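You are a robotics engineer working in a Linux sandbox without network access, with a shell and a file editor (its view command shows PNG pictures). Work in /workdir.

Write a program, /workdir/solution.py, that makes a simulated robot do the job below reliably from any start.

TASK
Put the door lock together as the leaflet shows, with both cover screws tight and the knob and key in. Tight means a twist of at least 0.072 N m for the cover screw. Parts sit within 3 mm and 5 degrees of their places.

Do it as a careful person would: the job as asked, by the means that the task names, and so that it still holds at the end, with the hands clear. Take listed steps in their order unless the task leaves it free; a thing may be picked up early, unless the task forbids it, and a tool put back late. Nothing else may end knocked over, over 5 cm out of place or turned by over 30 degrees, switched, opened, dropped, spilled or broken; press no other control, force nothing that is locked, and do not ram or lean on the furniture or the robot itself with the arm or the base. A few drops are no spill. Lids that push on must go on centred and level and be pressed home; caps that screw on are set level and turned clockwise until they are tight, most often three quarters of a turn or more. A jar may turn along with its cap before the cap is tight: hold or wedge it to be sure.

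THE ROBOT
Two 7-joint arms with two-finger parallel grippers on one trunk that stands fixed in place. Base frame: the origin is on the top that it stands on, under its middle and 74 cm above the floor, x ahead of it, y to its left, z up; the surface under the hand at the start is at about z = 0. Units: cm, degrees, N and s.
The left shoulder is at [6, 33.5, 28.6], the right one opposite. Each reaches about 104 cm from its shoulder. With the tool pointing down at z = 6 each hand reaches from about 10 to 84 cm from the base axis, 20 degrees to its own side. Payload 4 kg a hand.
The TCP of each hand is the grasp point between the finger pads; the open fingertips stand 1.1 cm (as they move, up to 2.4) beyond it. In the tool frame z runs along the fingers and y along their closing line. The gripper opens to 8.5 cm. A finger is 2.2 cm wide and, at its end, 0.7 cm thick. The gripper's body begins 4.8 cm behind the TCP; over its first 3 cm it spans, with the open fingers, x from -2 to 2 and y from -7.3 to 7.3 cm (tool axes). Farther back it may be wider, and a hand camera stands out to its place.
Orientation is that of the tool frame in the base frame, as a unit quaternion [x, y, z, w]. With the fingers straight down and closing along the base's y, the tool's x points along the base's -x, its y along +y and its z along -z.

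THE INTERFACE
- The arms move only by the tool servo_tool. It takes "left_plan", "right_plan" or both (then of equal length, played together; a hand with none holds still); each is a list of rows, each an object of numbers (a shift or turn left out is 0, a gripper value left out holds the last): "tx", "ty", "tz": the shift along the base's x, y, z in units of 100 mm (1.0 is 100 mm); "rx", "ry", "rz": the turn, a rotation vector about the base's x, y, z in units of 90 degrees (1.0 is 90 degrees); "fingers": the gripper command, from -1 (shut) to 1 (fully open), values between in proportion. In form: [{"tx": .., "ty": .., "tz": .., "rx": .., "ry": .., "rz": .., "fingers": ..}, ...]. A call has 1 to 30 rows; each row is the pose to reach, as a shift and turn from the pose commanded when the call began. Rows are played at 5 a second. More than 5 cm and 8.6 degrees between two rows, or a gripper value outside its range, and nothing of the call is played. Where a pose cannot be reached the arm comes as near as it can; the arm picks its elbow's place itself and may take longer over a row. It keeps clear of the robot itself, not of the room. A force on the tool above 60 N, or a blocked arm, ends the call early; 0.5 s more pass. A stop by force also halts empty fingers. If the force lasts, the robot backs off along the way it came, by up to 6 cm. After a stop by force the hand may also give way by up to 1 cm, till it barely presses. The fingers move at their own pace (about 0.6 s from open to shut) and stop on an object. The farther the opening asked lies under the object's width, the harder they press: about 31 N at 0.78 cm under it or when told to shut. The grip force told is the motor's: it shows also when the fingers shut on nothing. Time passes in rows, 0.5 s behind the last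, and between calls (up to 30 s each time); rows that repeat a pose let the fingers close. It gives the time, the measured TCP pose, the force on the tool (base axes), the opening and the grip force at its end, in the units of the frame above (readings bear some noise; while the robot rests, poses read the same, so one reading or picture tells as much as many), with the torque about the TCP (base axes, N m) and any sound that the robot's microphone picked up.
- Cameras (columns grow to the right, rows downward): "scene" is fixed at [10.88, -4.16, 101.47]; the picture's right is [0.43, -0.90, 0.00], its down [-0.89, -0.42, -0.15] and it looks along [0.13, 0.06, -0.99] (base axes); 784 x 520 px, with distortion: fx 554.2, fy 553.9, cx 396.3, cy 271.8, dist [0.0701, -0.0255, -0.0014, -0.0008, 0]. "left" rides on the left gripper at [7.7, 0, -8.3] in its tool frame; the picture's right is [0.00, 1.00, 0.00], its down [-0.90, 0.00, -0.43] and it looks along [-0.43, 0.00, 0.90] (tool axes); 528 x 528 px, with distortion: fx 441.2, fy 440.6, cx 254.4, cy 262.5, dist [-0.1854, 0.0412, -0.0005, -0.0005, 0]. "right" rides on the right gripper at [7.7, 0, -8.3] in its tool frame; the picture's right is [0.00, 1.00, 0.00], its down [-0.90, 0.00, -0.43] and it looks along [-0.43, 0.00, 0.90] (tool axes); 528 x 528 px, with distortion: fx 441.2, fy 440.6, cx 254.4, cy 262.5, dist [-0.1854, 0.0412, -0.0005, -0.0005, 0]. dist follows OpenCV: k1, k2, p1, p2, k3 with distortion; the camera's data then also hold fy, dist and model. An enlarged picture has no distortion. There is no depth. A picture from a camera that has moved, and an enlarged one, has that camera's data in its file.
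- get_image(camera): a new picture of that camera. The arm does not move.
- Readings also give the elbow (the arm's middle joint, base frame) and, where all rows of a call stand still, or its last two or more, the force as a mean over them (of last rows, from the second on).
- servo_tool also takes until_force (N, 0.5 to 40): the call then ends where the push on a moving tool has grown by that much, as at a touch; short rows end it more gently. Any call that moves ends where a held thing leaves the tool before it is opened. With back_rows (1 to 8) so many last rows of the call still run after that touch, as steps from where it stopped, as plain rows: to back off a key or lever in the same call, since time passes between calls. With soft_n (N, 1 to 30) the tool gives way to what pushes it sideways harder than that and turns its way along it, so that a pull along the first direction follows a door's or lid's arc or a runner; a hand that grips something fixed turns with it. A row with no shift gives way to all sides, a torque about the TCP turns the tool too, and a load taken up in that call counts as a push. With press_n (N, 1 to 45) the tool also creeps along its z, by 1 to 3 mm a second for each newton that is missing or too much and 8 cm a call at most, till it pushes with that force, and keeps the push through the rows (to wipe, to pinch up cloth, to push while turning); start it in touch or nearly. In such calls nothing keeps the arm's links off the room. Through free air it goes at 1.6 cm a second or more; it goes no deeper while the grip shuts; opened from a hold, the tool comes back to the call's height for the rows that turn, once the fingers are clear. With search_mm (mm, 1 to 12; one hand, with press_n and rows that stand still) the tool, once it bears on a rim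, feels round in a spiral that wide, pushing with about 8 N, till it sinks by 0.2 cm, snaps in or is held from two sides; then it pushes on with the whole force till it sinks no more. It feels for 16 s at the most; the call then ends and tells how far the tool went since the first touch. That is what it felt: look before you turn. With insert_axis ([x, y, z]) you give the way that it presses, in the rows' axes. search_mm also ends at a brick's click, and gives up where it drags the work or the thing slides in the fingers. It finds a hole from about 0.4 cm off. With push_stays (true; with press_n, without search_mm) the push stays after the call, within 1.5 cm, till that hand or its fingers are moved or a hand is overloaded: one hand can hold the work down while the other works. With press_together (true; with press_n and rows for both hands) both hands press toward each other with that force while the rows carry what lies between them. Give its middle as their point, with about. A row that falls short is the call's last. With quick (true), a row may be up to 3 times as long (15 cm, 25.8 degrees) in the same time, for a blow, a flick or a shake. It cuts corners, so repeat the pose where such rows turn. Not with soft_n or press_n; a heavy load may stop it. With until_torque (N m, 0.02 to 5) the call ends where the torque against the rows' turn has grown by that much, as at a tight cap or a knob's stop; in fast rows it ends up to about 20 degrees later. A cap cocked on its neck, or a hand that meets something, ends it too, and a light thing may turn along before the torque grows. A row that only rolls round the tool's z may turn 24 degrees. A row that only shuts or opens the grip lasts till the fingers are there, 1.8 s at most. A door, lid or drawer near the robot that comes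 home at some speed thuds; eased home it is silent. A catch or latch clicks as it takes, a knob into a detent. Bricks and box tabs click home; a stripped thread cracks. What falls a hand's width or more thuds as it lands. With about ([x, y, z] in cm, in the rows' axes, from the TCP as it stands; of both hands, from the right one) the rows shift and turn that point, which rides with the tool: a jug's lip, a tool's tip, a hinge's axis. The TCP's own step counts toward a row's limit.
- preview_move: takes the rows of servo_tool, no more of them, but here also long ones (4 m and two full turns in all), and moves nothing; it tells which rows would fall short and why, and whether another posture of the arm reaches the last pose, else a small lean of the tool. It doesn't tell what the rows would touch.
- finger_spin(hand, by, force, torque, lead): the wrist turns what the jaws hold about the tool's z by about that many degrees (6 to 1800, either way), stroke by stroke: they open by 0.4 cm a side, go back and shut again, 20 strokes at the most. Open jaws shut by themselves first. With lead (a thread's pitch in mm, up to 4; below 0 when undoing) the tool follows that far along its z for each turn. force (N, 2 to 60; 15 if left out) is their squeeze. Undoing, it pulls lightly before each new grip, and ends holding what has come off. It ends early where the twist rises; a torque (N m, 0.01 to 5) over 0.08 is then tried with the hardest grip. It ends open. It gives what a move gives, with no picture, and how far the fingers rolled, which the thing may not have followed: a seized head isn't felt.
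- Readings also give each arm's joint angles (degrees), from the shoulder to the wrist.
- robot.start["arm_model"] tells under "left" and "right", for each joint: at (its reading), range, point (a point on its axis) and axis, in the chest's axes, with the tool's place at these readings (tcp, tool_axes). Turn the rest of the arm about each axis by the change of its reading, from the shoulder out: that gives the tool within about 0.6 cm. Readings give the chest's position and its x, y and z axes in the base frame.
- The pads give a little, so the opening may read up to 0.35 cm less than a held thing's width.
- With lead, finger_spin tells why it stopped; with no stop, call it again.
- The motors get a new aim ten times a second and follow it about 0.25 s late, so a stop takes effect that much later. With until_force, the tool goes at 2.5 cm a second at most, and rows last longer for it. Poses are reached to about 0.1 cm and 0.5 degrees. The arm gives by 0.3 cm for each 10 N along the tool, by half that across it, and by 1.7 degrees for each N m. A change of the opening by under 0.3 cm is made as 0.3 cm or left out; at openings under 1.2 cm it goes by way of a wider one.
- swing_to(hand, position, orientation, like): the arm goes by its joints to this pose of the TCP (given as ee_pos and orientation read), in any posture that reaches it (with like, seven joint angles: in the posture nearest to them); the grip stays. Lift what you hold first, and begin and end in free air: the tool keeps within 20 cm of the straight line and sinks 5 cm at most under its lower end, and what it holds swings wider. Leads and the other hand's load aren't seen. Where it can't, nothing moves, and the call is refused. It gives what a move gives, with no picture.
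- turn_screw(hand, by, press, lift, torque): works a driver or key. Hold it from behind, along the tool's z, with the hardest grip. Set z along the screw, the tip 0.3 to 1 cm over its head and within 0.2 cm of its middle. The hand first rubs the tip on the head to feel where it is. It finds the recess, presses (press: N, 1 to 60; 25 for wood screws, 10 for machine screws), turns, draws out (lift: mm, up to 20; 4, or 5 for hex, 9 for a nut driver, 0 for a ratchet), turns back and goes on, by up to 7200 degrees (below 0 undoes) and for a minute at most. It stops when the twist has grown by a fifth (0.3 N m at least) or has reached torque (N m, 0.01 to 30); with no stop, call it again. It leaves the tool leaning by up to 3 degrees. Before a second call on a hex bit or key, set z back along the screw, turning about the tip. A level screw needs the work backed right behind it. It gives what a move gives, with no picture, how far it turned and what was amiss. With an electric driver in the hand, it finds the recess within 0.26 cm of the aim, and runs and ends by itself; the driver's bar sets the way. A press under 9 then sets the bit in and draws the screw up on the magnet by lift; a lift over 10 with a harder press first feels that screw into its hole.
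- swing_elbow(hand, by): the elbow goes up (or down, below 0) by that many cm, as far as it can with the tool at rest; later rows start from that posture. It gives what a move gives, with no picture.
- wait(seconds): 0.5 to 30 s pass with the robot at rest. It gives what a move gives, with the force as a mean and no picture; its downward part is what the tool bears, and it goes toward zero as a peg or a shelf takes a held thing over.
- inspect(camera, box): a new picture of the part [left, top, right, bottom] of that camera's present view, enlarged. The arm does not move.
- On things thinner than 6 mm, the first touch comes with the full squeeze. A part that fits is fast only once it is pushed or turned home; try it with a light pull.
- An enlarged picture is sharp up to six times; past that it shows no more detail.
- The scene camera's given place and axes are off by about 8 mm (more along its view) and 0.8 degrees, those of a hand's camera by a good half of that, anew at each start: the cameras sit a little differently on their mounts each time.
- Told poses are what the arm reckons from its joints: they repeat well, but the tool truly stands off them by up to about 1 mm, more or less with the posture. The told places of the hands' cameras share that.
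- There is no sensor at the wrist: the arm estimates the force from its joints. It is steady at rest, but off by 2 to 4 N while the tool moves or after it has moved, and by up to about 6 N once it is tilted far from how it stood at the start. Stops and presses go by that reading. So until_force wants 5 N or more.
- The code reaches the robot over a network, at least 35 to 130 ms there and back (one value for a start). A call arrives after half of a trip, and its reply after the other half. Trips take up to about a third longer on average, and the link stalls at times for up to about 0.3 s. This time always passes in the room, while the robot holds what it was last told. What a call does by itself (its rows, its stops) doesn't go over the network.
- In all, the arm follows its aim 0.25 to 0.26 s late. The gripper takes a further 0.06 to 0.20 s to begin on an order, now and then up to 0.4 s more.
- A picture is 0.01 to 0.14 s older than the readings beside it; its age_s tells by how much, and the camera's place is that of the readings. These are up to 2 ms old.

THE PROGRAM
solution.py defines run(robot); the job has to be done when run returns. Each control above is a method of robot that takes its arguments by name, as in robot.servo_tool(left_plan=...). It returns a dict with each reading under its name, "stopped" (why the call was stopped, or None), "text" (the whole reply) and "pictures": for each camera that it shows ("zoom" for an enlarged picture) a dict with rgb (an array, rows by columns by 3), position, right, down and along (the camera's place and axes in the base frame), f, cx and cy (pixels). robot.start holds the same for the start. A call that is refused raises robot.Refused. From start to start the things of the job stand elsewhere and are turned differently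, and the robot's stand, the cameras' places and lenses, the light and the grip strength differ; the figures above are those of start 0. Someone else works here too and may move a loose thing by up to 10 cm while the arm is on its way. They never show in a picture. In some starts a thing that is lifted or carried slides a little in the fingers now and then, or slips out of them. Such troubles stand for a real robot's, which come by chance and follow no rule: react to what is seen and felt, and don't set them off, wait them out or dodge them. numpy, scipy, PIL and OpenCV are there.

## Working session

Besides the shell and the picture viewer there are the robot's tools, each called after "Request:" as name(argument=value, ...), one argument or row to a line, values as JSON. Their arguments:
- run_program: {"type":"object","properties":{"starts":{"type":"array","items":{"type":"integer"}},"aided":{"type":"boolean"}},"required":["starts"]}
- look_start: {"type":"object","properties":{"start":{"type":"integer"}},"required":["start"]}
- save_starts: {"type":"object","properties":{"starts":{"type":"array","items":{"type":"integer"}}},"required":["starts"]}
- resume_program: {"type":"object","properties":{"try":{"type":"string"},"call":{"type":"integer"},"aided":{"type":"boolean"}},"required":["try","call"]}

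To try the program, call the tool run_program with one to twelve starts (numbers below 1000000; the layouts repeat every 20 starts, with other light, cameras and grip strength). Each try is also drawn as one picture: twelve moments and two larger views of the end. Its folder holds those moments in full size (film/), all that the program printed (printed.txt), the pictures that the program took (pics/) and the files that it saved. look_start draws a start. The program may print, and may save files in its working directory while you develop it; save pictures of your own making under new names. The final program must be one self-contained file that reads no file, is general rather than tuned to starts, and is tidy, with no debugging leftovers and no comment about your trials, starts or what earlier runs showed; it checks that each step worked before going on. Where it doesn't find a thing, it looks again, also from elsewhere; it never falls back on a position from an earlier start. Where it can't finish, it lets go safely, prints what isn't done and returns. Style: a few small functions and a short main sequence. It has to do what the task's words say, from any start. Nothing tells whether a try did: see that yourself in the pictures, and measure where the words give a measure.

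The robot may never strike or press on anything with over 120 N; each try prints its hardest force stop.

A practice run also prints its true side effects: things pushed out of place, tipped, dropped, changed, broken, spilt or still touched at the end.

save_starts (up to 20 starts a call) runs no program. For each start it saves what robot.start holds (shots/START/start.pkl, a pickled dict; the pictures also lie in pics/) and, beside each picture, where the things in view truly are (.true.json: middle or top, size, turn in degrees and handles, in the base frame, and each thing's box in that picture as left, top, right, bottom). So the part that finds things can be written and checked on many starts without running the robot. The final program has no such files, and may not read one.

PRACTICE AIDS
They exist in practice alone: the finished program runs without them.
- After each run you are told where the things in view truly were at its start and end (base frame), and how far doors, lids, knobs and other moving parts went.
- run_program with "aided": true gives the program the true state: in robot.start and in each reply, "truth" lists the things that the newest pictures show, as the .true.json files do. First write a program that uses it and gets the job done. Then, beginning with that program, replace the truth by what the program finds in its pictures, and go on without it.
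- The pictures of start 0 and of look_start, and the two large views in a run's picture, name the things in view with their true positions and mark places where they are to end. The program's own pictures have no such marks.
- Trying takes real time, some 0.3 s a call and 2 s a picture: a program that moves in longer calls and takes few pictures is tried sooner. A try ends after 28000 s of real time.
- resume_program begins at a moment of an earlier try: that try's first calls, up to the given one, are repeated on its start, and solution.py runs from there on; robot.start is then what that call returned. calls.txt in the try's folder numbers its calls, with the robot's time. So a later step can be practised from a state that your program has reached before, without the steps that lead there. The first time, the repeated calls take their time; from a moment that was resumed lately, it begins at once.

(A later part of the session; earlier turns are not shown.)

```bash
cd /workdir && cat dev/c_shapes.py dev/d_arm.py
```

```text
# ---------------------------------------------------------------- the lock (z up; the bolts come out toward +y)

FLOOR, RIM, PIN_TOP, PLATE = 0.4, 2.3, 2.9, 0.25
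PIVOT, CORNER_PIN, HUB, KEYHOLE = (-2.4, 0.0), (4.2, -6.2), (2.4, -2.7), (0.3, 1.8)
SCREW_HOLES = [(0.0, 4.5), (-3.0, -5.8)]
BOARD_TOP = 1.0
DRIVER_HOME = shift(13, -25, 0.6)


def case_shape():
    shape = Shape(0.25)
    wall = [(-5.5, -7.5), (5.5, -7.5), (5.5, 7.5), (3.38, 7.5), (3.38, 7.21), (5.21, 7.21), (5.21, -7.21),
            (-5.21, -7.21), (-5.21, 7.21), (-3.78, 7.21), (-3.78, 7.5), (-5.5, 7.5)]
    shape.loop(wall, RIM)
    shape.path(wall[3:11], FLOOR)
    for x, y in wall:
        shape.line((x, y, FLOOR), (x, y, RIM))
    shape.prism(rectangle(-1.03, 1.43, 7.21, 7.5), FLOOR, RIM)
    for sides in [(-5.5, -5.21, -7.5, 7.5), (5.21, 5.5, -7.5, 7.5), (-5.5, 5.5, -7.5, -7.21),
                  (-5.5, -3.78, 7.21, 7.5), (3.38, 5.5, 7.21, 7.5)]:
        shape.slab(rectangle(*sides), 0, RIM)
    shape.slab(rectangle(-5.5, 5.5, -7.5, 7.5), 0, FLOOR)
    shape.ring(*HUB, 0.76, FLOOR)
    shape.ring(*KEYHOLE, 0.38, FLOOR)
    for hole in SCREW_HOLES:
        shape.post(*hole, 0.59, FLOOR, RIM, rims=[RIM])
        shape.ring(*hole, 0.265, RIM)
    for pin in (PIVOT, CORNER_PIN):
        shape.post(*pin, 0.25, FLOOR, PIN_TOP - 0.1)
        shape.ring(*pin, 0.155, PIN_TOP)
    for x in (1.42, 2.87):
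        shape.prism(rectangle(x, x + 0.51, 2.95, 3.7), FLOOR, 1.65)
    return shape


def bolt_shape():
    shape = Shape(0.15)
    shape.prism(rectangle(-0.99, 0.99, -0.99, 6.3), 0, 0.3)
    shape.prism(rectangle(-1.29, 1.29, 6.3, 9.2), 0, 1.68)
    shape.ring(0, 0, 0.325, 0.3)
    shape.post(0, 3, 0.2, 0.3, 1.5, rims=[1.5])
    return shape


def lever_shape():
    shape = Shape(0.12)
    side = [(0.35, -0.9), (0.78, -0.5), (1.1, 1.4), (1.1, 3.75), (0.65, 4.2)]
    outline = side + [(-x, y) for x, y in side[::-1]]
    shape.loop(outline, 0)
    shape.loop(outline, 0.3)
    shape.slab(outline, 0, 0.3)
    shape.ring(0, 0, 0.3, 0.3)
    shape.loop(rectangle(-0.5, 0.5, 2.4, 3.6), 0.3)
    return shape


def follower_shape():
    shape = Shape(0.08)
    shape.post(0, 0, 0.7, 0, 0.35, rims=[0])
    shape.post(0, 0, 0.9, 0.35, 2.15, rims=[0.35, 2.15])
    shape.post(0, 0, 0.7, 2.15, 2.45, rims=[2.15, 2.45])
    shape.loop(rectangle(-0.435, 0.435, -0.435, 0.435), 2.45)
    for x in (-1.16, 0.66):
        shape.prism(rectangle(x, x + 0.5, -0.94, -0.31), 0.35, 1.05)
    return shape


def latch_shape():
    shape = Shape(0.15)
    shape.prism(rectangle(-1.88, 1.88, -2.38, 2.38), 0, 0.97, solid=False)
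    shape.prism(rectangle(-1.33, 1.33, -1.82, 1.82), 0, 0.97, solid=False)
    for sides in [(-1.88, -1.33, -2.38, 2.38), (1.33, 1.88, -2.38, 2.38),
                  (-1.88, 1.88, -2.38, -1.82), (-1.88, 1.88, 1.82, 2.38)]:
        shape.slab(rectangle(*sides), 0, 0.97)
    shape.tube((0, 2.38, 0.55), (0, 5.6, 0.55), 0.3)
    shape.slab(rectangle(-0.2, 0.2, 2.38, 5.7), 0.35, 0.75)
    shape.slab(rectangle(-0.5, 0.5, 5.7, 8.2), 0.05, 1.05)
    shape.prism([(-0.85, 8.2), (0.85, 8.2), (0.85, 9.53), (-0.66, 11.04), (-0.85, 11.04)], 0, 1.72)
    return shape


def cover_shape():
    shape = Shape(0.2)
    shape.prism(rectangle(-5.5, 5.5, -7.5, 7.5), 0, PLATE)
    for hole in (*SCREW_HOLES, PIVOT, CORNER_PIN):
        shape.ring(*hole, 0.3, PLATE)
    shape.post(*HUB, 1.29, PLATE, 1.37, rims=[PLATE, 1.37])
    shape.ring(*HUB, 0.73, 1.37)
    x, y = KEYHOLE
    shape.loop([*np.roll(circle(x, y, 0.345), 9, axis=0)[:19], (x - 1.18, y + 0.21), (x - 1.18, y - 0.21)], PLATE)
    return shape


def screw_shape():
    shape = Shape(0.06)
    shape.ring(0, 0, 0.165, 0)
    shape.post(0, 0, 0.22, 0.08, 1.8)
    shape.post(0, 0, 0.44, 1.8, 2.13, rims=[1.8])
    shape.ring(0, 0, 0.36, 2.2)
    shape.slab(circle(0, 0, 0.36, 10), 2.13, 2.2)
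    return shape


def knob_shape():
    shape = Shape(0.12)
    shape.prism(rectangle(-0.4, 0.4, -0.4, 0.4), 0, 3.26)
    shape.post(0, 0, 1.1, 3.26, 3.6, rims=[3.26])
    shape.slab(circle(0, 0, 0.8, 10), 3.6, 4.4)
    shape.ball((0, 0, 6), (2.4, 2.4, 1.7))
    return shape


def key_shape():
    shape = Shape(0.1)
    shape.post(0, 0, 0.3, 0, 4.9, rims=[0])
    shape.post(0, 0, 0.46, 2.5, 2.8, rims=[2.5, 2.8])
    bow = [(x, 0, z) for x, z in circle(0, 6.05, 1.05)]
    for start, end in itertools.pairwise(bow + bow[:1]):
        shape.tube(start, end, 0.21)
        shape.solid(np.r_[np.add(start, 0.18 * np.eye(3)), np.subtract(end, 0.18 * np.eye(3))])
    return shape


def driver_shape():
    """The electric driver, with the tip of its bit at the origin."""
    shape = Shape(0.2)
    corners = rectangle(-1.42, 1.42, -1.42, 1.42)
    for corner, following in itertools.pairwise(corners + corners[:1]):
        shape.tube((*corner, 11.85), (*corner, 21.32), 0.68)
        for z in (11.85, 21.32):
            shape.tube((*corner, z), (*following, z), 0.68)
    waist = rectangle(-2.07, 2.07, -1.42, 1.42) + rectangle(-1.42, 1.42, -2.07, 2.07)
    shape.solid(np.r_[level(corners, 11.25), level(waist, 11.85), level(waist, 21.32), level(corners, 21.98)])
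    shape.loop(rectangle(-0.52, 0.52, -0.125, 0.125), 22)
    shape.loop(rectangle(-0.125, 0.125, -0.52, 0.52), 22)
    shape.post(0, 0, 1.4, 8.6, 11.2)
    shape.loop(rectangle(-3.05, 2.1, -0.39, 0.39), 9.8)
    shape.slab(rectangle(-3.05, 2.1, -0.39, 0.39), 9.8, 10.6)
    shape.post(0, 0, 0.3, 0.6, 8.6, rims=[0.6])
    shape.slab(circle(0, 0, 0.1, 4), 0, 0.6)
    return shape


def board_shape():
    """The table and the board around the case, with its chocks, rests and holders, spare screwdriver and leaflet."""
    shape = Shape(1.5)
    blocks = [(-13.5, 18.5, -42, 42, 0), (-6.75, -5.55, -4, 4, 1), (5.55, 6.75, -4, 4, 1), (-3, 3, -8.75, -7.55, 1),
              (-0.7, 1.1, 7.55, 8.75, 1), (11.5, 15.5, -6.5, -2.5, 3.5), (11.85, 15.06, 2.5, 5.5, 2.7),
              (9.5, 16.5, -30.25, -19.75, 7), (3.9, 6.1, -19.1, -16.9, 1.26), (3.9, 6.1, -14.6, -12.4, 1.26),
              (-11, -1, -26.5, -12.5, 1.2), (6.05, 6.75, 18.55, 19.25, 0.7), (-11.5, 0, -36.7, -33.3, 3.2),
              (0, 10.2, -35.4, -34.6, 1.6), (-40, 40, -60, 60, -1)]
    blocks += [(x - 0.6, x + 0.6, 29.9, 35.5, 0.8) for x in (-8, -1.8, 4.4)]
    for *sides, top in blocks:
        shape.slab(rectangle(*sides), -3, top)
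    shape.solid(np.r_[level(rectangle(19.7, 40, -21, 21), -1), level(rectangle(38, 40, -21, 21), 26)])
    return shape


def stand_shape():
    """The robot's camera post and the feet of its arms."""
    shape = Shape(1.5)
    for x, y in ((0, 0), (6, 33.5), (6, -33.5)):
        shape.slab(circle(x, y, 5.5, 10), 0, 30)
    return shape


# ---------------------------------------------------------------- the arms

DOWN = pose(pitch=180)
FULL_OPENING = 8.5
UPPER_ARM, FOREARM, WRIST = 42.1, 31.4, 31.0
EASY_ANGLES = np.array([0, 35, 0, 80, 0, 60, 0])
EASY_SPANS = np.array([150, 50, 150, 61, 115, 52, 155])


def fingertip(opening):
    """How far the fingertips stand beyond the TCP."""
    return np.sqrt(32.5 - (opening / 2 - 0.6) ** 2) - 3.28


@functools.cache
def gripper_shape(opening, with_wrist=True):
    shape, tip = Shape(0.5), fingertip(opening)
    for side in (-1, 1):
        inner = side * opening / 2
        shape.slab(rectangle(-1.1, 1.1, inner, inner + side * 0.7), tip - 3.75, tip)
        shape.slab(rectangle(-1.1, 1.1, inner + side * 0.7, inner + side * 1.3), tip - 3.75, tip - 0.6)
        shape.solid(np.r_[level(rectangle(-1.4, 1.4, inner, inner + side * 1.6), tip - 3.6),
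                          level(rectangle(-2, 2, inner, inner + side * 3.1), tip - 5.5),
                          level(rectangle(-2, 2, side * 2, side * 7.3), -7.8)])
    shape.spacing = 1.5
    shape.slab(rectangle(-2, 2, -4.3, 4.3), -9, -4.8)
    if with_wrist:
        shape.slab(rectangle(-5.2, 10, -2, 2), -11, -7.5)
        shape.slab(rectangle(0, 7.5, -4.5, 4.5), -16, -13)
        shape.slab(circle(0, 0, 4.4, 10), -WRIST, -7.8)
    return shape


def yaw_and_lean(tool):
    """An orientation as a turn about the vertical from DOWN and a lean (rotation vector) on top of that."""
    _, _, z, w = Rotation.from_matrix((tool @ DOWN)[:3, :3]).as_quat()
    yaw = np.degrees(2 * np.arctan2(z, w))
    return yaw, as_six(pose(yaw=-yaw) @ tool @ DOWN)[3:]


class Hand:
    """One arm with its gripper and camera."""

    def __init__(self, robot, side):
        self.robot, self.side, self.reading = robot, side, robot.start
        arm = robot.start["arm_model"][side]
        self.shoulder = np.add(robot.start["chest position"], arm["point"][1])
        self.sign = 1 if side == "left" else -1
        self.lens = View(robot.start["pictures"][side])
        self.told_mount = inv(self.pose) @ self.lens.told
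        self.mount, self.load, self.case_pose = np.eye(4), None, None

    def read(self, name):
        return np.array(self.reading[f"{self.side}_{name}"], float)

    @property
    def pose(self):
        out = shift(*self.read("ee_pos"))
        out[:3, :3] = Rotation.from_quat(self.read("orientation")).as_matrix()
        return out

    @property
    def opening(self):
        return float(self.read("grip_width"))

    @property
    def eye(self):
        """The camera's pose in the tool frame."""
        return self.told_mount @ self.mount

    def posture(self, tool):
        """The joint angles for a pose of the tool, with the elbow straight up."""
        span = carry(tool, (0, 0, -WRIST)) - self.shoulder
        reach, sign = norm(span), self.sign
        bend = np.arccos(np.clip((reach ** 2 - UPPER_ARM ** 2 - FOREARM ** 2) / (2 * UPPER_ARM * FOREARM), -1, 1))
        lean = np.arccos(span[2] / reach) - np.arctan2(FOREARM * np.sin(bend), UPPER_ARM + FOREARM * np.cos(bend))
        lean, bend = np.degrees([lean, bend])
        wrist = pose(yaw=heading(span), pitch=lean + bend).T @ tool
        return np.array([-sign * heading(span), lean, 0, bend, sign * heading(wrist[:, 2]), tilt_of(wrist),
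                         -sign * heading(wrist[2])])

    def strain(self, poses):
        """How far the joints go from their easy angles at these poses; past 1 they are close to their limits."""
        return max((np.abs(self.posture(tool) - EASY_ANGLES) / EASY_SPANS).max() for tool in poses)

    def way(self, start, end, step=3.0):
        """Poses a row apart from start to end, in an arc around the shoulder, turning the way that the wrist can."""
        ends = []
        for tool in (start, end):
            out, (yaw, lean) = tool[:3, 3] - self.shoulder, yaw_and_lean(tool)
            ends.append(np.r_[norm(out[:2]), heading(out), out[2], yaw, lean])
        change = ends[1] - ends[0]
        change[3] = wrap(change[3])
        turns = [change[3]] if abs(change[3]) < 10 else [change[3], change[3] - 360 * np.sign(change[3])]
        ways = []
        for change[3] in turns:
            length = norm([change[0], np.radians(change[1]) * max(ends[0][0], ends[1][0]), change[2]])
            count = int(max(length / step, norm(change[3:]) / min(2.5 * step, 7.5))) + 1
            ways.append([shift(*self.shoulder) @ pose(yaw=bearing) @ pose((radius, 0, z), yaw - bearing)
                         @ motion([0, 0, 0, *lean]) @ DOWN
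                         for radius, bearing, z, yaw, *lean in np.linspace(ends[0], ends[0] + change, count + 1)[1:]])
        return min(ways, key=lambda poses: self.strain(poses) + 0.001 * len(poses))

    def rows(self, poses, base, opening=None):
        rows = []
        for tool in poses:
            values = np.r_[(tool - base)[:3, 3] / 10, as_six(tool @ inv(base))[3:] / 90]
            rows.append(dict(zip(("tx", "ty", "tz", "rx", "ry", "rz"), values.tolist())))
            if opening is not None:
                rows[-1]["fingers"] = float(np.clip(2 * opening / FULL_OPENING - 1, -1, 1))
        return {f"{self.side}_plan": rows}

    def play(self, poses, opening=None, **options):
        """Runs through the poses and tells whether nothing stopped the arm."""
        base = self.pose
        for first in range(0, len(poses), 22):
            batch = poses[first:first + 22]
            self.reading = self.robot.servo_tool(**self.rows(batch, base, opening), **options)
            if self.reading["stopped"]:
                return False
            base = batch[-1]
        return True

    def move(self, target, step=3.0, opening=None, **options):
        return self.play(self.way(self.pose, target, step), opening, **options)

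    def swing(self, target):
        """Goes to a pose high above the table by the joints, if they can, which also brings the elbow upright."""
        with contextlib.suppress(self.robot.Refused):
            self.reading = self.robot.swing_to(hand=self.side, position=target[:3, 3].tolist(),
                                               orientation=Rotation.from_matrix(target[:3, :3]).as_quat().tolist(),
                                               like=self.posture(target).tolist())

    def is_at(self, target):
        off = as_six(inv(target) @ self.pose)
        return norm(off[:3]) < 0.5 and norm(off[3:]) < 3

    def creep(self, targets, force=6.0):
        """Goes slowly through the targets and tells whether it got there without meeting anything."""
        legs = itertools.pairwise([self.pose, *targets])
        return self.play([tool for start, end in legs for tool in self.way(start, end, 0.25)], until_force=force)

    def feel_in(self, force=7.0):
        """Feels around for the hole under the load and presses the load in till it sinks no more."""
        down = (0.0, 0.0, -1.0)
        self.play([self.pose] * 3, press_n=force, search_mm=3, insert_axis=list(down))

    def set_opening(self, opening):
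        self.play([self.pose], opening)

    def can_reach(self, poses):
        poses = poses[(len(poses) - 1) % (len(poses) // 30 + 1)::len(poses) // 30 + 1]
        return "every row is in reach" in self.robot.preview_move(**self.rows(poses, self.pose))["text"]

    def aiming_at(self, point, distance, yaw, pitch=0.0):
        """The tool's pose that has the point in the middle of the camera's view."""
        turned = pose(yaw=yaw, pitch=pitch) @ DOWN
        return shift(*(point - carry(turned @ self.eye, (0, 0, distance)))) @ turned

    def picture(self, points=None, margin=0.0):
        """A picture from the hand's camera, enlarged around the points (base frame) if there are any."""
        if points is None:
            return self.robot.get_image(camera=self.side)["pictures"][self.side]
        in_camera = carry(inv(self.pose @ self.eye), points)
        pixels = np.clip(self.lens.project(in_camera), 0, self.lens.size)
        low, high = pixels.min(axis=0), pixels.max(axis=0)
        rim = margin * self.lens.focal[0] / max(in_camera[:, 2].mean(), 5)
        half = np.clip((high - low).max() / 2 + rim, 44, self.lens.size.min() / 2)
        middle = np.clip((low + high) / 2, half, self.lens.size - half)
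        box = np.r_[middle - half, middle + half].round().astype(int).tolist()
        return self.robot.inspect(camera=self.side, box=box)["pictures"]["zoom"]
```

```bash
cd /workdir && cat dev/e_parts.py dev/f_bench.py dev/g_finding.py
```

```text
# ---------------------------------------------------------------- the things on the table

class Thing:
    """Something on the table. Its pose, where known, is kept relative to its holder: the case or a hand."""

    def __init__(self, name, shape):
        self.name, self.shape = name, shape
        self.holder, self.frame = None, None

    @property
    def pose(self):
        return self.frame if self.holder is None or self.frame is None else self.holder.pose @ self.frame

    @pose.setter
    def pose(self, frame):
        self.frame = frame if self.holder is None or frame is None else inv(self.holder.pose) @ frame

    def hand_to(self, holder):
        frame, self.holder = self.pose, holder
        self.pose = frame

    @property
    def middle(self):
        return carry(self.pose, self.shape.middle)

    @property
    def skin(self):
        return carry(self.pose, self.shape.skin)


class Part(Thing):
    """A thing to be handled. The pads go to the pinch point, where it is width wide, with their tips depth below it,
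    at one of the yaws and leans. It looks the same after a turn by period. seat is its place in the lock and home its
    holder (both in the case's frame); rests are the ways it may lie on the board. way_in lists the offsets from the
    seat that it goes through; it is let go at the last."""

    def __init__(self, name, shape, seat, pinch, width, depth, yaws=range(0, 360, 20), period=360, home=None,
                 leans=(0, 10, -10, 20, -20, 30, -30), rests=(np.eye(4),), way_in=((0, 0, 0.03),)):
        super().__init__(name, shape)
        self.seat, self.home, self.rests, self.period, self.way_in = seat, home, rests, period, way_in
        self.pinch, self.width, self.depth, self.yaws, self.leans = pinch, width, depth, np.array(yaws), leans
        self.drop = way_in[-1][2]
        self.tiny, self.flat = shape.radius < 1.3, np.ptp(shape.skin[:, 2]) < shape.radius
        self.under = -0.02 if self.tiny else 1

    def seats(self):
        return [self.seat @ pose(yaw=turn) for turn in range(0, 360, self.period)]

    def turns(self, frame, cell, span=360):
        """Level turns, close enough together for a search in cells of this size."""
        span = min(span, self.period if tilt_of(frame) < 40 else 360)
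        radius = norm(((self.shape.skin - self.shape.middle) @ frame[:3, :3].T)[:, :2]).max()
        return np.linspace(-span / 2, span / 2, 1 + 2 * int(np.ceil(np.radians(span) * radius / (4 * cell))))

    def rested(self, frame, level):
        """The nearest pose in which the part lies on the board (at this level) or the table, or in its places."""
        middle, poses = carry(frame, self.shape.middle), []
        places = [self.rests[0], raised(self.rests[0], -BOARD_TOP), self.seat]
        for place in places if self.home is None else places + [self.home]:
            turned = pose(yaw=yaw_and_lean(frame @ inv(place) @ DOWN)[0]) @ place
            poses.append(shift(*(middle - carry(turned, self.shape.middle))[:2], level) @ turned)
        return min(poses, key=lambda other: norm(carry(other - frame, self.shape.skin)).max())

    def grip_yaws(self, frame):
        if tilt_of(frame) > 40:
            return heading(frame[:, 2]) + np.array([0, 180])
        return heading(frame[:, 0]) + self.yaws

    def grip(self, frame, yaw, lean):
        """The tool's pose on the part lying at frame, at the possible yaw nearest to the given one."""
        yaw = min(self.grip_yaws(frame), key=lambda other: abs(wrap(other - yaw)))
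        if tilt_of(frame) > 40:
            base = pose(carry(frame, self.pinch), yaw)
        else:
            base = frame @ pose(self.pinch, yaw - heading(frame[:, 0]))
        sin, cos = np.sin(np.radians(abs(lean))), np.cos(np.radians(lean))
        from_corner = min(1.1, 0.4 * self.depth / max(sin, 0.01))
        from_tip = (self.depth - from_corner * sin) / cos
        return base @ pose(pitch=lean) @ DOWN @ shift(np.sign(lean) * (1.1 - from_corner), 0,
                                                      from_tip - fingertip(self.width))


def lock_parts():
    """The parts in the leaflet's order, and the driver."""
    across = np.array([90, 270])
    over_an_edge = [np.eye(4), pose((0, 0, -1), roll=12), pose((0, 0, 1.2), roll=-15)]
    parts = [Part("dead bolt", bolt_shape(), shift(*PIVOT, FLOOR), (0, 8.95, 1.24), 2.58, 0.44, across,
                  rests=over_an_edge)]
    parts += [Part(f"lever {n}", lever_shape(), shift(*PIVOT, FLOOR + 0.1 + 0.3 * n), (0, 2.3, 0.15), 2.2, 0.3, across,
                   home=shift(x, 31.05, 0.8), way_in=[(0, 0, 0.22)]) for n, x in enumerate((4.4, -1.8, -8), 1)]
    parts += [Part("follower", follower_shape(), shift(*HUB, 0.05), (0, 0, 1.7), 1.8, 0.5),
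              Part("latch", latch_shape(), shift(HUB[0], -1.92, FLOOR), (0, 3.67, 0.55), 0.6, 0.35, across,
                   way_in=[(0.15, -0.8, 1.5), (0.05, -0.1, 1.5), (0, 0, 1.4), (0, 0, 0.03)]),
              Part("cover", cover_shape(), shift(z=RIM), (*HUB, 0.85), 2.58, 0.45, heading(HUB) + across,
                   home=shift(-6, -19.5, 1.2))]
    parts += [Part(f"screw {n}", screw_shape(), shift(*hole, 1.2), (0, 0, 1.95), 0.9, 0.4, period=20,
                   rests=[pose((0, 0, 0.19), pitch=82)], way_in=[(0, 0, 0.8)]) for n, hole in enumerate(SCREW_HOLES, 1)]
    parts += [Part("knob", knob_shape(), shift(*HUB, 0.45), (0, 0, 6), 4.8, 1.4, period=90,
                   home=shift(13.5, -4.5, 0.3)),
              Part("key", key_shape(), shift(*KEYHOLE, 0.05), (0, 0, 6.05), 0.42, 1.0, (0, 180), home=shift(13.7, 4, 0.2)),
              Part("driver", driver_shape(), DRIVER_HOME, (0, 0, 20.2), 4.2, 1.7, [180], home=DRIVER_HOME, leans=[0])]
    return {part.name: part for part in parts}


# ---------------------------------------------------------------- the workbench

HIGH = 32.0
FAR_ENOUGH = 2.0


class Unfinished(Exception):
    """A step of the job could not be done."""


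class Bench:
    """The two hands and what is known of the things on the table."""

    def __init__(self, robot):
        self.hands = [Hand(robot, "left"), Hand(robot, "right")]
        self.parts = lock_parts()
        self.case, self.board = Thing("case", case_shape()), Thing("board", board_shape())
        stand = Thing("stand", stand_shape())
        stand.pose = np.eye(4)
        self.things = [self.case, self.board, stand, *self.parts.values()]
        self.landmark = self.case

    def lay_out(self, case_pose):
        """Notes where the case lies, and with it the board and the holders on it."""
        self.case.pose = case_pose
        self.board.holder, self.board.frame = self.case, np.eye(4)
        for part in self.parts.values():
            part.holder, part.frame = self.case, part.home

    def known(self):
        return [thing for thing in self.things if thing.frame is not None]

    def clearance(self, shape, frame, ignore=()):
        """How near a shape at this pose comes to the things."""
        gap, middle = FAR_ENOUGH, carry(frame, shape.middle)
        for thing in self.known():
            if thing not in ignore and norm(thing.middle - middle) < thing.shape.radius + shape.radius + gap:
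                between = inv(thing.pose) @ frame
                gap = min(thing.shape.distance(carry(between, shape.skin), gap),
                          shape.distance(carry(inv(between), thing.shape.skin), gap))
        return gap

    def route(self, hand, end):
        """The poses up, across and down to the end, no higher than what stands in the way asks for."""
        start, load = hand.pose, hand.load
        movers = [(gripper_shape(round(hand.opening, 1)), np.eye(4))] + ([(load.shape, load.frame)] if load else [])
        for height in np.arange(min(start[2, 3], end[2, 3]), 50, 1.0):
            up, over = (raised(tool, max(0, height - tool[2, 3])) for tool in (start, end))
            across = [up] + hand.way(up, over)
            if all(self.clearance(shape, tool @ frame, [load]) > 1.2 for tool in across for shape, frame in movers):
                break
        return hand.way(start, up) + across + [over] + hand.way(over, end)

    def travel(self, hand, target, opening=None):
        """Takes a hand to the target: by its joints and high up if it is empty and the way is long."""
        if not hand.load and np.abs(hand.read("joint angles") - hand.posture(target)).max() > 40:
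            if hand.pose[2, 3] < HIGH - 1:
                hand.move(raised(hand.pose, HIGH - hand.pose[2, 3]))
            hand.swing(raised(target, max(0, HIGH - target[2, 3])))
        return hand.play(self.route(hand, target), opening)

    def park(self, hand):
        """Takes a hand to its own side of the table."""
        rest = pose((42, 45 * hand.sign, HIGH), 135 * hand.sign) @ DOWN
        if not hand.is_at(rest):
            self.travel(hand, rest)

    def work_with(self, hand):
        """Parks the other hand. Each arm reckons the places on the table a little differently."""
        self.park(self.hands[hand is self.hands[0]])
        if hand.case_pose is not None:
            self.case.pose = hand.case_pose

    def screens(self, hand):
        """What may stand in the way of the hand's camera."""
        fingers = gripper_shape(round(hand.opening, 1), with_wrist=False)
        return [(thing.shape, thing.pose, -0.08) for thing in self.known()] + [(fingers, hand.pose, 0.03)]

    def look(self, hand, points=None, margin=0.5):
        """A view from the hand, enlarged around the points if there are any."""
        return View(hand.picture(points, margin), hand.mount, self.screens(hand))


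# ---------------------------------------------------------------- finding things

LOOKOUTS = [(33, 8), (33, 33), (33, -8), (44, -20), (33, -33), (44, 20), (24, 20), (24, -20), (44, 44), (44, -44)]
CALIBRATION_VIEWS = [(-100, 30, 24), (-80, -15, 22), (0, 5, 26), (80, -15, 22), (100, 30, 21)]
LEVEL = (0.3, 0.3, 0.3, 1, 1, 2)
LOOSE = (0.3, 0.3, 0.5, 5, 5, 4)
AT_REST = (0.3, 0.3, 0.08, 0.1, 0.1, 4)
DRIFT = (0.2, 0.2, 0.1, 0.05, 0.05, 0.4)
SEEN, CLEARLY_SEEN = 0.62, 0.72


def go_above(bench, x, y):
    """Takes the nearer hand's camera high above this place and returns the hand."""
    hand = bench.hands[y < 0]
    bench.work_with(hand)
    bench.travel(hand, hand.aiming_at(np.array([x, y, 0]), HIGH + 11, 90 * hand.sign, 25.5))
    return hand


def find_case(bench):
    shape = bench.case.shape
    for x, y in LOOKOUTS:
        view = bench.look(go_above(bench, x, y))
        for _, guess in search(shape, view, pose((x, y, BOARD_TOP)), 22, range(0, 360, 3), 0.25, 2):
            found, share = locate(shape, view, [raised(guess, z) for z in (-0.8, 0, 0.8)], 1, [-1.5, 0, 1.5], LEVEL)
            if share > 0.6:
                return bench.lay_out(pose(found[:3, 3], heading(found[:, 0])))
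    raise Unfinished("the lock case was not found")


def calibrate(bench, hand):
    """Finds how the camera sits on the hand, and where the case lies, from several views of the case."""
    bench.work_with(hand)
    case, corners, sights = bench.case, level(rectangle(-5, 5, -7, 7), 1.5), []
    for turn, pitch, distance in CALIBRATION_VIEWS:
        yaw = heading(case.middle - hand.shoulder) + 180 + hand.sign * turn
        hand.play(bench.route(hand, hand.aiming_at(case.middle, distance, yaw, pitch)))
        view = View(hand.picture(), hand.mount)
        found, share = locate(case.shape, view, [raised(case.pose, z) for z in np.linspace(-1.6, 1.6, 9)], 2.5,
                              [-1, 0, 1], LEVEL)
        if share > 0.6:
            sights.append((view.told, carry(inv(view.camera) @ found, corners)))
    if len(sights) < 4:
        raise Unfinished("the case was not seen well enough")

    def misfit(values):
        lying = carry(case.pose @ pose(values[6:9], values[9]), corners)
        return np.ravel([carry(told @ motion(values[:6]), seen) - lying for told, seen in sights])

    values = least_squares(misfit, np.zeros(10)).x
    hand.mount = motion(values[:6])
    case.pose = hand.case_pose = case.pose @ pose(values[6:9], values[9])


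def register(bench, hand):
    """Measures anew where the lock lies for this hand in its present posture."""
    landmark, view = bench.landmark, bench.look(hand)
    found, share = best_fit([refine(landmark.shape, view, landmark.pose, DRIFT, 0.12),
                             locate(landmark.shape, view, [landmark.pose], 0.5, [0], DRIFT)])
    if share > 0.55:
        bench.case.pose = hand.case_pose = found @ inv(landmark.pose) @ bench.case.pose


def recognise(bench, part, view, guess, slack, span):
    """The part's pose within slack and a span of turns from the guess, and how well the picture bears it out."""
    def at_rest(frame):
        return refine(part.shape, view, part.rested(frame, bench.case.pose[2, 3]), AT_REST)

    by_colour = part.tiny and tilt_of(guess) > 40
    (score, near), = search(part.shape, view, guess, slack, part.turns(guess, 0.08, span), 0.08, 1,
                            colour_scores if by_colour else edge_scores)
    if part.tiny:
        (_, near), = search(part.shape, view, near, 0.4, range(-6, 7, 3), 0.03)
        found, share = refine(part.shape, view, near, AT_REST if by_colour else LEVEL, 0.08)
        return found, max(share - 0.1, (share + score) / 2) if by_colour else share
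    resting, leaning = at_rest(near), refine(part.shape, view, near, LOOSE)
    if part.flat and max(resting[1], leaning[1]) < CLEARLY_SEEN:
        leaning = rock(part.shape, view, leaning, LOOSE)
    if part.flat:
        resting = best_fit([resting, at_rest(leaning[0])])
    return resting if resting[1] > leaning[1] - (0.1 if part.flat else 0.25) else leaning


def examine(bench, hand, part, guess, slack):
    """Takes a close look for the part within slack of the guess: its pose, or None, and how clearly it was seen."""
    view = bench.look(hand, carry(guess, part.shape.skin), slack)
    fit = recognise(bench, part, view, guess, slack, 16)
    if fit[1] < CLEARLY_SEEN or not part.flat:
        turned = recognise(bench, part, view, guess, slack + 0.5, 360)
        fit = turned if turned[1] > fit[1] + 0.05 else fit
    return fit if fit[1] > SEEN and has_room(bench, part, fit[0]) else (None, 0.0)


def has_room(bench, part, frame):
    """Whether the part could lie there: in its seat or holder, or else without being inside something."""
    if any(norm((bench.case.pose @ place - frame)[:3, 3]) < 0.7 for place in (part.seat, part.home)
           if place is not None):
        return True
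    return (bench.clearance(part.shape, frame, [part, bench.board]) > -0.4
            and bench.clearance(part.shape, frame, [part]) > -0.6)


def candidates(bench, part, view, radius):
    """Likely poses of a part within radius of the place under the camera, the best first."""
    cell, found = min(0.2, 0.1 + 0.02 * part.shape.radius), []
    for rest in part.rests:
        tiles = 3 if np.ptp(carry(rest, part.shape.skin)[:, 2]) > 1.2 * part.shape.radius else 1
        for tile in itertools.product((2 * np.arange(tiles) + 1 - tiles) * radius / tiles, repeat=2):
            offset = view.camera[:2, 3] + tile - carry(rest, part.shape.middle)[:2]
            found += search(part.shape, view, shift(*offset, bench.case.pose[2, 3]) @ rest, radius / tiles,
                            part.turns(rest, cell), cell, 12 // tiles ** 2 + 1, colour_scores if part.tiny else edge_scores)
    return [frame for score, frame in sorted(found, key=lambda fit: -fit[0]) if score > (0.55 if part.tiny else 0.15)
            and len(view.unscreened(carry(frame, [part.shape.middle]), part.shape))]


def survey(bench, parts, lookouts=LOOKOUTS):
    """Looks over the table from one place after another till these parts are found."""
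    for x, y in lookouts:
        missing = [part for part in parts if part.frame is None]
        if not missing:
            return
        hand = go_above(bench, x, y)
        picture = hand.picture()
        for part in missing:
            sighting = (None, 0.0)
            for guess in candidates(bench, part, View(picture, hand.mount, bench.screens(hand)), 24)[:4]:
                if sighting[1] < CLEARLY_SEEN:
                    sighting = best_fit([sighting, examine(bench, hand, part, guess, 0.8)])
            part.pose = sighting[0]
```

```bash
cd /workdir && cat dev/h_handling.py dev/debug.py dev/exp7.py dev/exp9.py
```

```text
# ---------------------------------------------------------------- picking and placing

RIGHTING_LEANS = (-27, -34)
ROOM_TO_GRIP, ROOM_TO_LET_GO = 1.6, 0.45
HELD = np.array([0.15, 0.06, 0.04, 1, 2, 1.5])
SLIPPED = (0.3, 0.06, 0.3, 6, 8, 3)


def room_at(bench, part, tool, opening):
    """How freely the gripper comes down to this pose."""
    gripper = gripper_shape(round(opening, 1))
    return min(bench.clearance(gripper, raised(tool, height), [part]) for height in (0, 1, 2.5, 5))


def effort(hand, tool):
    """A cost that grows steeply as the arm's joints near their limits at this pose."""
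    strain = max(hand.strain([tool, raised(tool, 8)]), 0.7)
    return strain + 10 * max(0, strain - 0.92) if strain < 1.04 else np.inf


def grips(bench, part, start, seats):
    """The grips on the part at start with which an arm reaches a seat: cost, grip, and the tool's poses there."""
    leans = RIGHTING_LEANS if tilt_of(start) > tilt_of(seats[0]) + 40 else part.leans
    for hand, yaw, lean in itertools.product(bench.hands, part.grip_yaws(start), leans):
        taking = part.grip(start, yaw, lean)
        least = effort(hand, taking)

        def cost(setting):
            return (max(least, effort(hand, setting)) + norm((setting @ hand.eye - bench.case.pose)[:2, 3]) / 50
                    + abs(hand.posture(taking)[6] - hand.posture(setting)[6]) / 1500)

        if least < np.inf:
            settings = sorted((bench.case.pose @ seat @ inv(start) @ taking for seat in seats), key=cost)
            total = cost(settings[0]) + abs(lean - leans[0]) / 80 + norm(start[:3, 3] - hand.shoulder) / 300
            yield total, (start, hand, yaw, lean), taking, [tool for tool in settings if effort(hand, tool) < np.inf]


def plan(bench, part, starts, seats):
    """The start, hand, yaw, lean and opening that take the part to one of the seats most easily, or None."""
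    options = sorted((grip for start in starts for grip in grips(bench, part, start, seats)), key=lambda grip: grip[0])
    for extra, margin in ((ROOM_TO_GRIP, 0.3), (ROOM_TO_GRIP, -0.05), (0.7, -0.05)):
        for _, grip, taking, settings in options:
            if settings and room_at(bench, part, taking, part.width + extra) > min(margin, part.under) and any(
                    room_at(bench, part, raised(tool, part.drop), part.width + ROOM_TO_LET_GO) > min(margin, part.under)
                    for tool in settings):
                return *grip, part.width + extra
    return None


def regrip_place(bench, part):
    """A free place on the board (case frame) at which the part would lie so that a hand can take it to its seat."""
    lying = inv(pose(bench.case.pose[:3, 3])) @ part.rested(part.pose, bench.case.pose[2, 3])
    lying[:2, 3] = 0
    places = [bench.case.pose @ pose((x, y, 0), yaw) @ lying
              for x, y, yaw in itertools.product((-4, 4), (14, 22), range(0, 360, 45))]
    found = plan(bench, part, [place for place in places
                               if bench.clearance(part.shape, place, [part, bench.board]) > 1.5], part.seats())
    if not found:
        raise Unfinished(f"no hand can take the {part.name} to its place")
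    return inv(bench.case.pose) @ found[0]


def pick(bench, part, hand, yaw, lean, opening):
    """Takes hold of the part and tells whether that worked."""
    bench.work_with(hand)
    grip = part.grip(part.pose, yaw, lean)
    clear = part.skin[:, 2].max() - carry(grip, gripper_shape(round(opening, 1)).skin)[:, 2].min() + 0.8
    bench.travel(hand, raised(grip, clear + 5), opening)
    for slack in (2.0, 0.5):
        before = part.middle
        part.pose, _ = examine(bench, hand, part, part.pose, slack)
        if part.frame is None or norm(part.middle - before) > 1.2:
            return False
        grip = part.grip(part.pose, yaw, lean)
        hand.move(raised(grip, clear), step=1.5)
    hand.creep([grip])
    if hand.pose[2, 3] < grip[2, 3] + 0.2:
        hand.set_opening(0)
        if max(0.12, part.width - 0.6) < hand.opening < part.width + 0.2:
            hand.load = part
            part.hand_to(hand)
            return True
    let_go(bench, hand, opening, clear)
    return False


def let_go(bench, hand, opening, rise):
    hand.set_opening(opening)
    if hand.load:
        hand.load.hand_to(bench.case)
        hand.load = None
    hand.move(raised(hand.pose, rise), step=1.0)


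def still_held(bench, hand):
    """Tells whether the load is still between the fingers; if it has fallen, its pose is forgotten."""
    part = hand.load
    if hand.opening > max(0.12, part.width - 0.6):
        return True
    hand.load, part.holder, part.frame = None, bench.case, None
    return False


def measure(bench, hand):
    """Measures the lock and the held part from the same place and tells whether the part is still in the hand."""
    part = hand.load
    if not still_held(bench, hand):
        return False
    register(bench, hand)
    view = bench.look(hand, part.skin, 0.8)
    pivot = hand.pose @ shift(*carry(part.frame, part.pinch))
    turns, doubt = ((-30, 0, 30), HELD + (0, 0, 0, 0, 0, 12)) if part.period == 90 else ((0,), HELD)
    found, share = best_fit(refine(part.shape, view, part.pose @ pose(yaw=turn), doubt, reach, pivot)
                            for turn in turns for reach in (0.12, 0.3))
    if share < 0.7:
        slides = itertools.product((-0.3, 0, 0.3), (0,), (0, 0.4), (-12, 0, 12), (-10, 0, 10), (0,))
        slid = best_fit(refine(part.shape, view, pivot @ motion(slide) @ inv(pivot) @ found, SLIPPED, 0.3, pivot)
                        for slide in slides)
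        found, share = best_fit([(found, share + 0.1), slid])
    if share > 0.4:
        part.pose = found
    return True


def best_seat(bench, hand, seats):
    """The seat to which the hand brings its load most easily."""
    part = hand.load

    def cost(seat):
        tool = raised(bench.case.pose @ seat @ inv(part.frame), part.drop)
        room = room_at(bench, part, tool, part.width + ROOM_TO_LET_GO)
        return effort(hand, tool) + norm(as_six(inv(hand.pose) @ tool)[3:]) / 600 - 3 * min(room, 0.3)

    return min(seats, key=cost)


def place(bench, hand, seats):
    """Sets the held part on one of the seats and lets go; tells whether it got there."""
    part = hand.load
    seat, (x, y, _) = best_seat(bench, hand, seats), part.way_in[0]

    def tool_at(*offset):
        return bench.case.pose @ shift(*offset) @ seat @ inv(part.frame)

    entry = next(height for height in np.arange(part.way_in[0][2] + 0.3, 9, 0.1)
                 if bench.clearance(part.shape, bench.case.pose @ shift(x, y, height) @ seat, [part]) > 0.2)
    bench.travel(hand, tool_at(x, y, entry + 1.5))
    for _ in range(4):
        for _ in range(2):
            if not measure(bench, hand):
                return False
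            seat = best_seat(bench, hand, seats)
            hand.move(tool_at(x, y, max(entry, hand.pose[2, 3] - tool_at(0, 0, 0)[2, 3])), step=1.0)
            hand.move(tool_at(x, y, entry), step=0.5)
        hand.creep([tool_at(*offset) for offset in part.way_in])
        if not part.flat and hand.pose[2, 3] > tool_at(0, 0, part.drop + 0.25)[2, 3]:
            hand.feel_in()
        if not measure(bench, hand):
            return False
        if is_seated(bench, part, seats, part.drop):
            let_go(bench, hand, part.width + ROOM_TO_LET_GO, entry + 4)
            part.frame = seat
            return True
        hand.move(raised(hand.pose, tool_at(0, 0, entry)[2, 3] - hand.pose[2, 3]), step=0.5)
    raise Unfinished(f"the {part.name} does not go in")


def is_seated(bench, part, seats, gap=0.0):
    offsets = [as_six(inv(bench.case.pose @ seat) @ part.pose) for seat in seats]
    return any(norm(off[:2]) < 0.25 and abs(off[2]) < 0.3 + gap and norm(off[3:6 if part.period == 360 else 5]) < 3.5
               for off in offsets)


def fit(bench, part):
    """Brings a part to its seat, by way of a new grip if need be, and sees that it lies there."""
    for _ in range(8):
        survey(bench, [part])
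        if part.frame is None:
            raise Unfinished(f"the {part.name} was not found")
        seats = part.seats()
        grip = plan(bench, part, [part.pose], seats)
        if not grip:
            seats = [regrip_place(bench, part)]
            grip = plan(bench, part, [part.pose], seats)
        if not grip:
            raise Unfinished(f"no hand can get at the {part.name}")
        hand = grip[1]
        if pick(bench, part, *grip[1:]) and place(bench, hand, seats):
            register(bench, hand)
            part.pose, _ = examine(bench, hand, part, part.pose, 0.5)
            if part.frame is not None and is_seated(bench, part, part.seats()):
                return
    raise Unfinished(f"the {part.name} could not be fitted")

import pickle, time, os, sys, traceback
np.set_printoptions(suppress=True, linewidth=200)
LOG = open('log.txt','a', buffering=1)
class Counter:
    n = 0; t = 0
    def __init__(s, r): s._r = r; s.start = r.start; s.Refused = r.Refused
    def __getattr__(s, k):
        f = getattr(s._r, k)
        def g(**a):
            Counter.n += 1
            r = f(**a); Counter.t = r.get('t', Counter.t); Counter.last = r
            if r.get('stopped'): log('  STOP', k, str(r['stopped'])[:90])
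            return r
        return g
def log(*a): print(f'[{Counter.n}]', *a, file=LOG)
def six(F): return ' '.join(f'{v:.2f}' for v in as_six(F)[:3]) + ' | ' + ' '.join(f'{v:.1f}' for v in as_six(F)[3:])
def dump(name, v, **more):
    pickle.dump(dict(mount=v.mount, pic=v.picture, **more), open(name+'.pkl','wb'))
def _wrap(owner, name, after):
    old = owner[name] if isinstance(owner, dict) else getattr(owner, name)
    def new(*a, **k):
        r = old(*a, **k); after(r, *a, **k); return r
    if isinstance(owner, dict): owner[name] = new
    else: setattr(owner, name, new)
def _moved(h, T, what):
    e = as_six(inv(T)@h.pose); d = int(np.abs(h.read('joint angles')-h.posture(h.pose)).max())
    if norm(e[:3]) > .25 or norm(e[3:]) > 1 or d > 45: log(what, h.side[0], np.round(T[:3,3],1), 'err %.2f %.1f'%(norm(e[:3]),norm(e[3:])), h.read('joint angles').round().astype(int), 'drift', d)
G = globals(); B = [None]; FITS = []
_wrap(Bench, 'travel', lambda r, b, h, T, *a, **k: _moved(h, T, 'travel'))
def _refined(r, shape, view, frame, *a, **k): FITS.append((shape, [view], frame, r))
_wrap(G, 'refine', _refined)
def _keep(tag):
    if not os.path.isdir('fits'): os.mkdir('fits')
    names = {id(t.shape): t.name for t in B[0].things}; by = {}
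    for shape, views, start, (F, s) in FITS:
        for v in views:
            d = by.setdefault(id(v), dict(mount=v.mount, pic=v.picture, fits=[], screens=[(names.get(id(a), 'fingers'), p, m) for a, p, m in v.screens], opening=[h.opening for h in B[0].hands], case=B[0].case.pose, w=min(B[0].hands, key=lambda h: norm(h.pose[:3, 3] - v.told[:3, 3])).opening))
            d['fits'].append((names.get(id(shape)), start, F, s))
    for i, d in enumerate(by.values()):
        pic = dict(d['pic']); pic['png'] = cv2.imencode('.png', pic.pop('rgb'))[1]; d['pic'] = pic
        pickle.dump(d, open(f'fits/{Counter.n:03d}_{tag}{i}.pkl', 'wb'))
    S = [s for *_, (F, s) in FITS]; FITS.clear()
    return ' '.join(f'{s:.2f}' for s in S) if len(S) < 3 else f'{S[0]:.2f} ({len(S)}: {max(S):.2f}) {S[-1]:.2f}'
def _examined(r, b, h, part, guess, slack):
    FITS[:] = [f for f in FITS if f[0] is part.shape]; sh = _keep('ex'); r, q = r
    log('examine', part.name, h.side[0], sh, six(inv(b.case.pose) @ (guess if r is None else r)), 'NO' if r is None else '%.2f' % q)
_wrap(G, 'examine', _examined)
_old_measure = measure
def measure(b, h, *a, **k):
    FITS.clear(); c0, f0 = b.case.pose, h.load.frame; part = h.load
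    r = _old_measure(b, h, *a, **k)
    if not r: log('LOST', part.name); return r
    log('measure', _keep('me'), 'hand', six(inv(f0) @ part.frame), ' off', six(inv(b.case.pose @ part.seat) @ part.pose), 'w %.2f' % h.opening, '' if r else 'LOST')
    return r
_wrap(G, 'plan', lambda r, b, part, starts, seats: log('PLAN', part.name, *(['none'] if not r else [six(inv(b.case.pose) @ r[0]), r[1].side, np.round(r[2:], 1)])))
_wrap(G, 'pick', lambda r, b, part, *a: log('pick', r, 'w', [round(h.opening, 2) for h in b.hands]))
_old_open = Hand.set_opening
def _open(h, w):
    _old_open(h, w)
    if w == 0: log('shut', h.opening, h.read('grasp_force'))
Hand.set_opening = _open
_old_creep = Hand.creep
def _creep(h, T, *a, **k):
    s = h.pose; r = _old_creep(h, T, *a, **k); d = B[0].case.pose[:3, :3].T @ (h.pose - T[-1])[:3, 3]
    log('creep %.2f' % (s - T[-1])[2, 3], r, 'left', d.round(2), 'F', h.read('ft_force')); return r
Hand.creep = _creep
_old_feel = Hand.feel_in
def _feel(h, *a, **k):
    s = h.pose; r = _old_feel(h, *a, **k); log('feel went', (h.pose - s)[:3, 3].round(2), 'F', h.read('ft_force'), h.reading['text'][:260].replace('\n', ' ')); return r
Hand.feel_in = _feel
_old_register = register
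def register(b, h):
    FITS.clear(); c0 = b.case.pose; r = _old_register(b, h); log(' reg', _keep('rg'), six(inv(c0) @ b.case.pose)); return r
def save(b, tag):
    st = dict(n=Counter.n, start=START[0], mounts=[(h.mount, h.case_pose) for h in b.hands], landmark=b.landmark.name, loads=[h.load and h.load.name for h in b.hands],
              things={t.name: (t.frame, getattr(t.holder, 'name', getattr(t.holder, 'side', None))) for t in b.things}, reading={k: v for k, v in Counter.last.items() if k != 'pictures'})
    pickle.dump(st, open(f'state_{tag}.pkl', 'wb')); log('=====', tag, 't', Counter.t); FITS.clear()
START = [None]
def begin(robot):
    """A bench, from the saved state named in /workdir/resume.txt when this is a resumed try."""
    r = Counter(robot); name = open('/workdir/resume.txt').read().strip() if robot.start['t'] > 0 else None
    if not name:
        START[0] = robot.start; B[0] = Bench(r); return B[0], None
    st = pickle.load(open(name, 'rb')); r.start = START[0] = st['start']; b = B[0] = Bench(r); Counter.n = st['n']; Counter.last = st['reading']
    by = {**{t.name: t for t in b.things}, **{h.side: h for h in b.hands}, None: None}
    for h, m, l in zip(b.hands, st['mounts'], st['loads']): (h.mount, h.case_pose), h.load, h.reading = m, by[l], {**st['reading'], **robot.start}
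    for t in b.things: t.frame, t.holder = st['things'][t.name][0], by[st['things'][t.name][1]]
    b.landmark = by[st['landmark']]
    return b, name.split('state_')[1][:-4]

def prepare(b):
    find_case(b)
    for h in b.hands: calibrate(b, h)
    knob = b.parts['knob']
    knob.pose, _ = examine(b, go_above(b, *LOOKOUTS[2]), knob, knob.pose, 0.8)
    survey(b, b.parts.values())
def run(robot):
    b, done = begin(robot)
    steps = [('ready', lambda: prepare(b))] + [(n.replace(' ', ''), lambda n=n: fit(b, b.parts[n])) for n in list(b.parts)[:7] + ['knob', 'key']]
    if done: steps = steps[[n for n, _ in steps].index(done) + 1:]
    if done == 'follower': b.parts['latch'].frame = None
    try:
        for n, f in steps:
            f()
            if n == 'cover': b.landmark = b.parts['cover']
            if n == 'follower': b.parts['knob'].seat = shift(z=0.4) @ pose(b.parts['follower'].frame[:3, 3] * (1, 1, 0) + (0, 0, .05), heading(b.parts['follower'].frame[:, 0]))
            save(b, n)
    except Unfinished as e:
        print('unfinished', e); log('unfinished', e)

def run(robot):
    b, done = begin(robot)
    s, d = b.parts['screw 1'], b.parts['driver']; h = d.holder
    seats = [pose((0, 4.5, 3.4), yaw) for yaw in range(0, 360, 20)]
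    measure(b, h)
    seat = best_seat(b, h, [raised(x, 1) for x in seats])
    h.move(raised(b.case.pose @ seat @ inv(d.frame), 0.5), step=1)
    measure(b, h)
    h.move(raised(b.case.pose @ seat @ inv(d.frame), -0.4), step=0.5)
    log('tip', six(inv(b.case.pose) @ d.pose))
    h.reading = h.robot.turn_screw(hand=h.side, by=3600, press=10, torque=0.12)
    log(h.reading['text']); log('tip', six(inv(b.case.pose) @ d.pose), [k for k in h.reading if not k.startswith(('left', 'right'))])
    measure(b, h)
    h.move(raised(h.pose, 3), step=1)
    measure(b, h)
    examine(b, h, s, s.pose, .3)
    save(b, 'driven')
```

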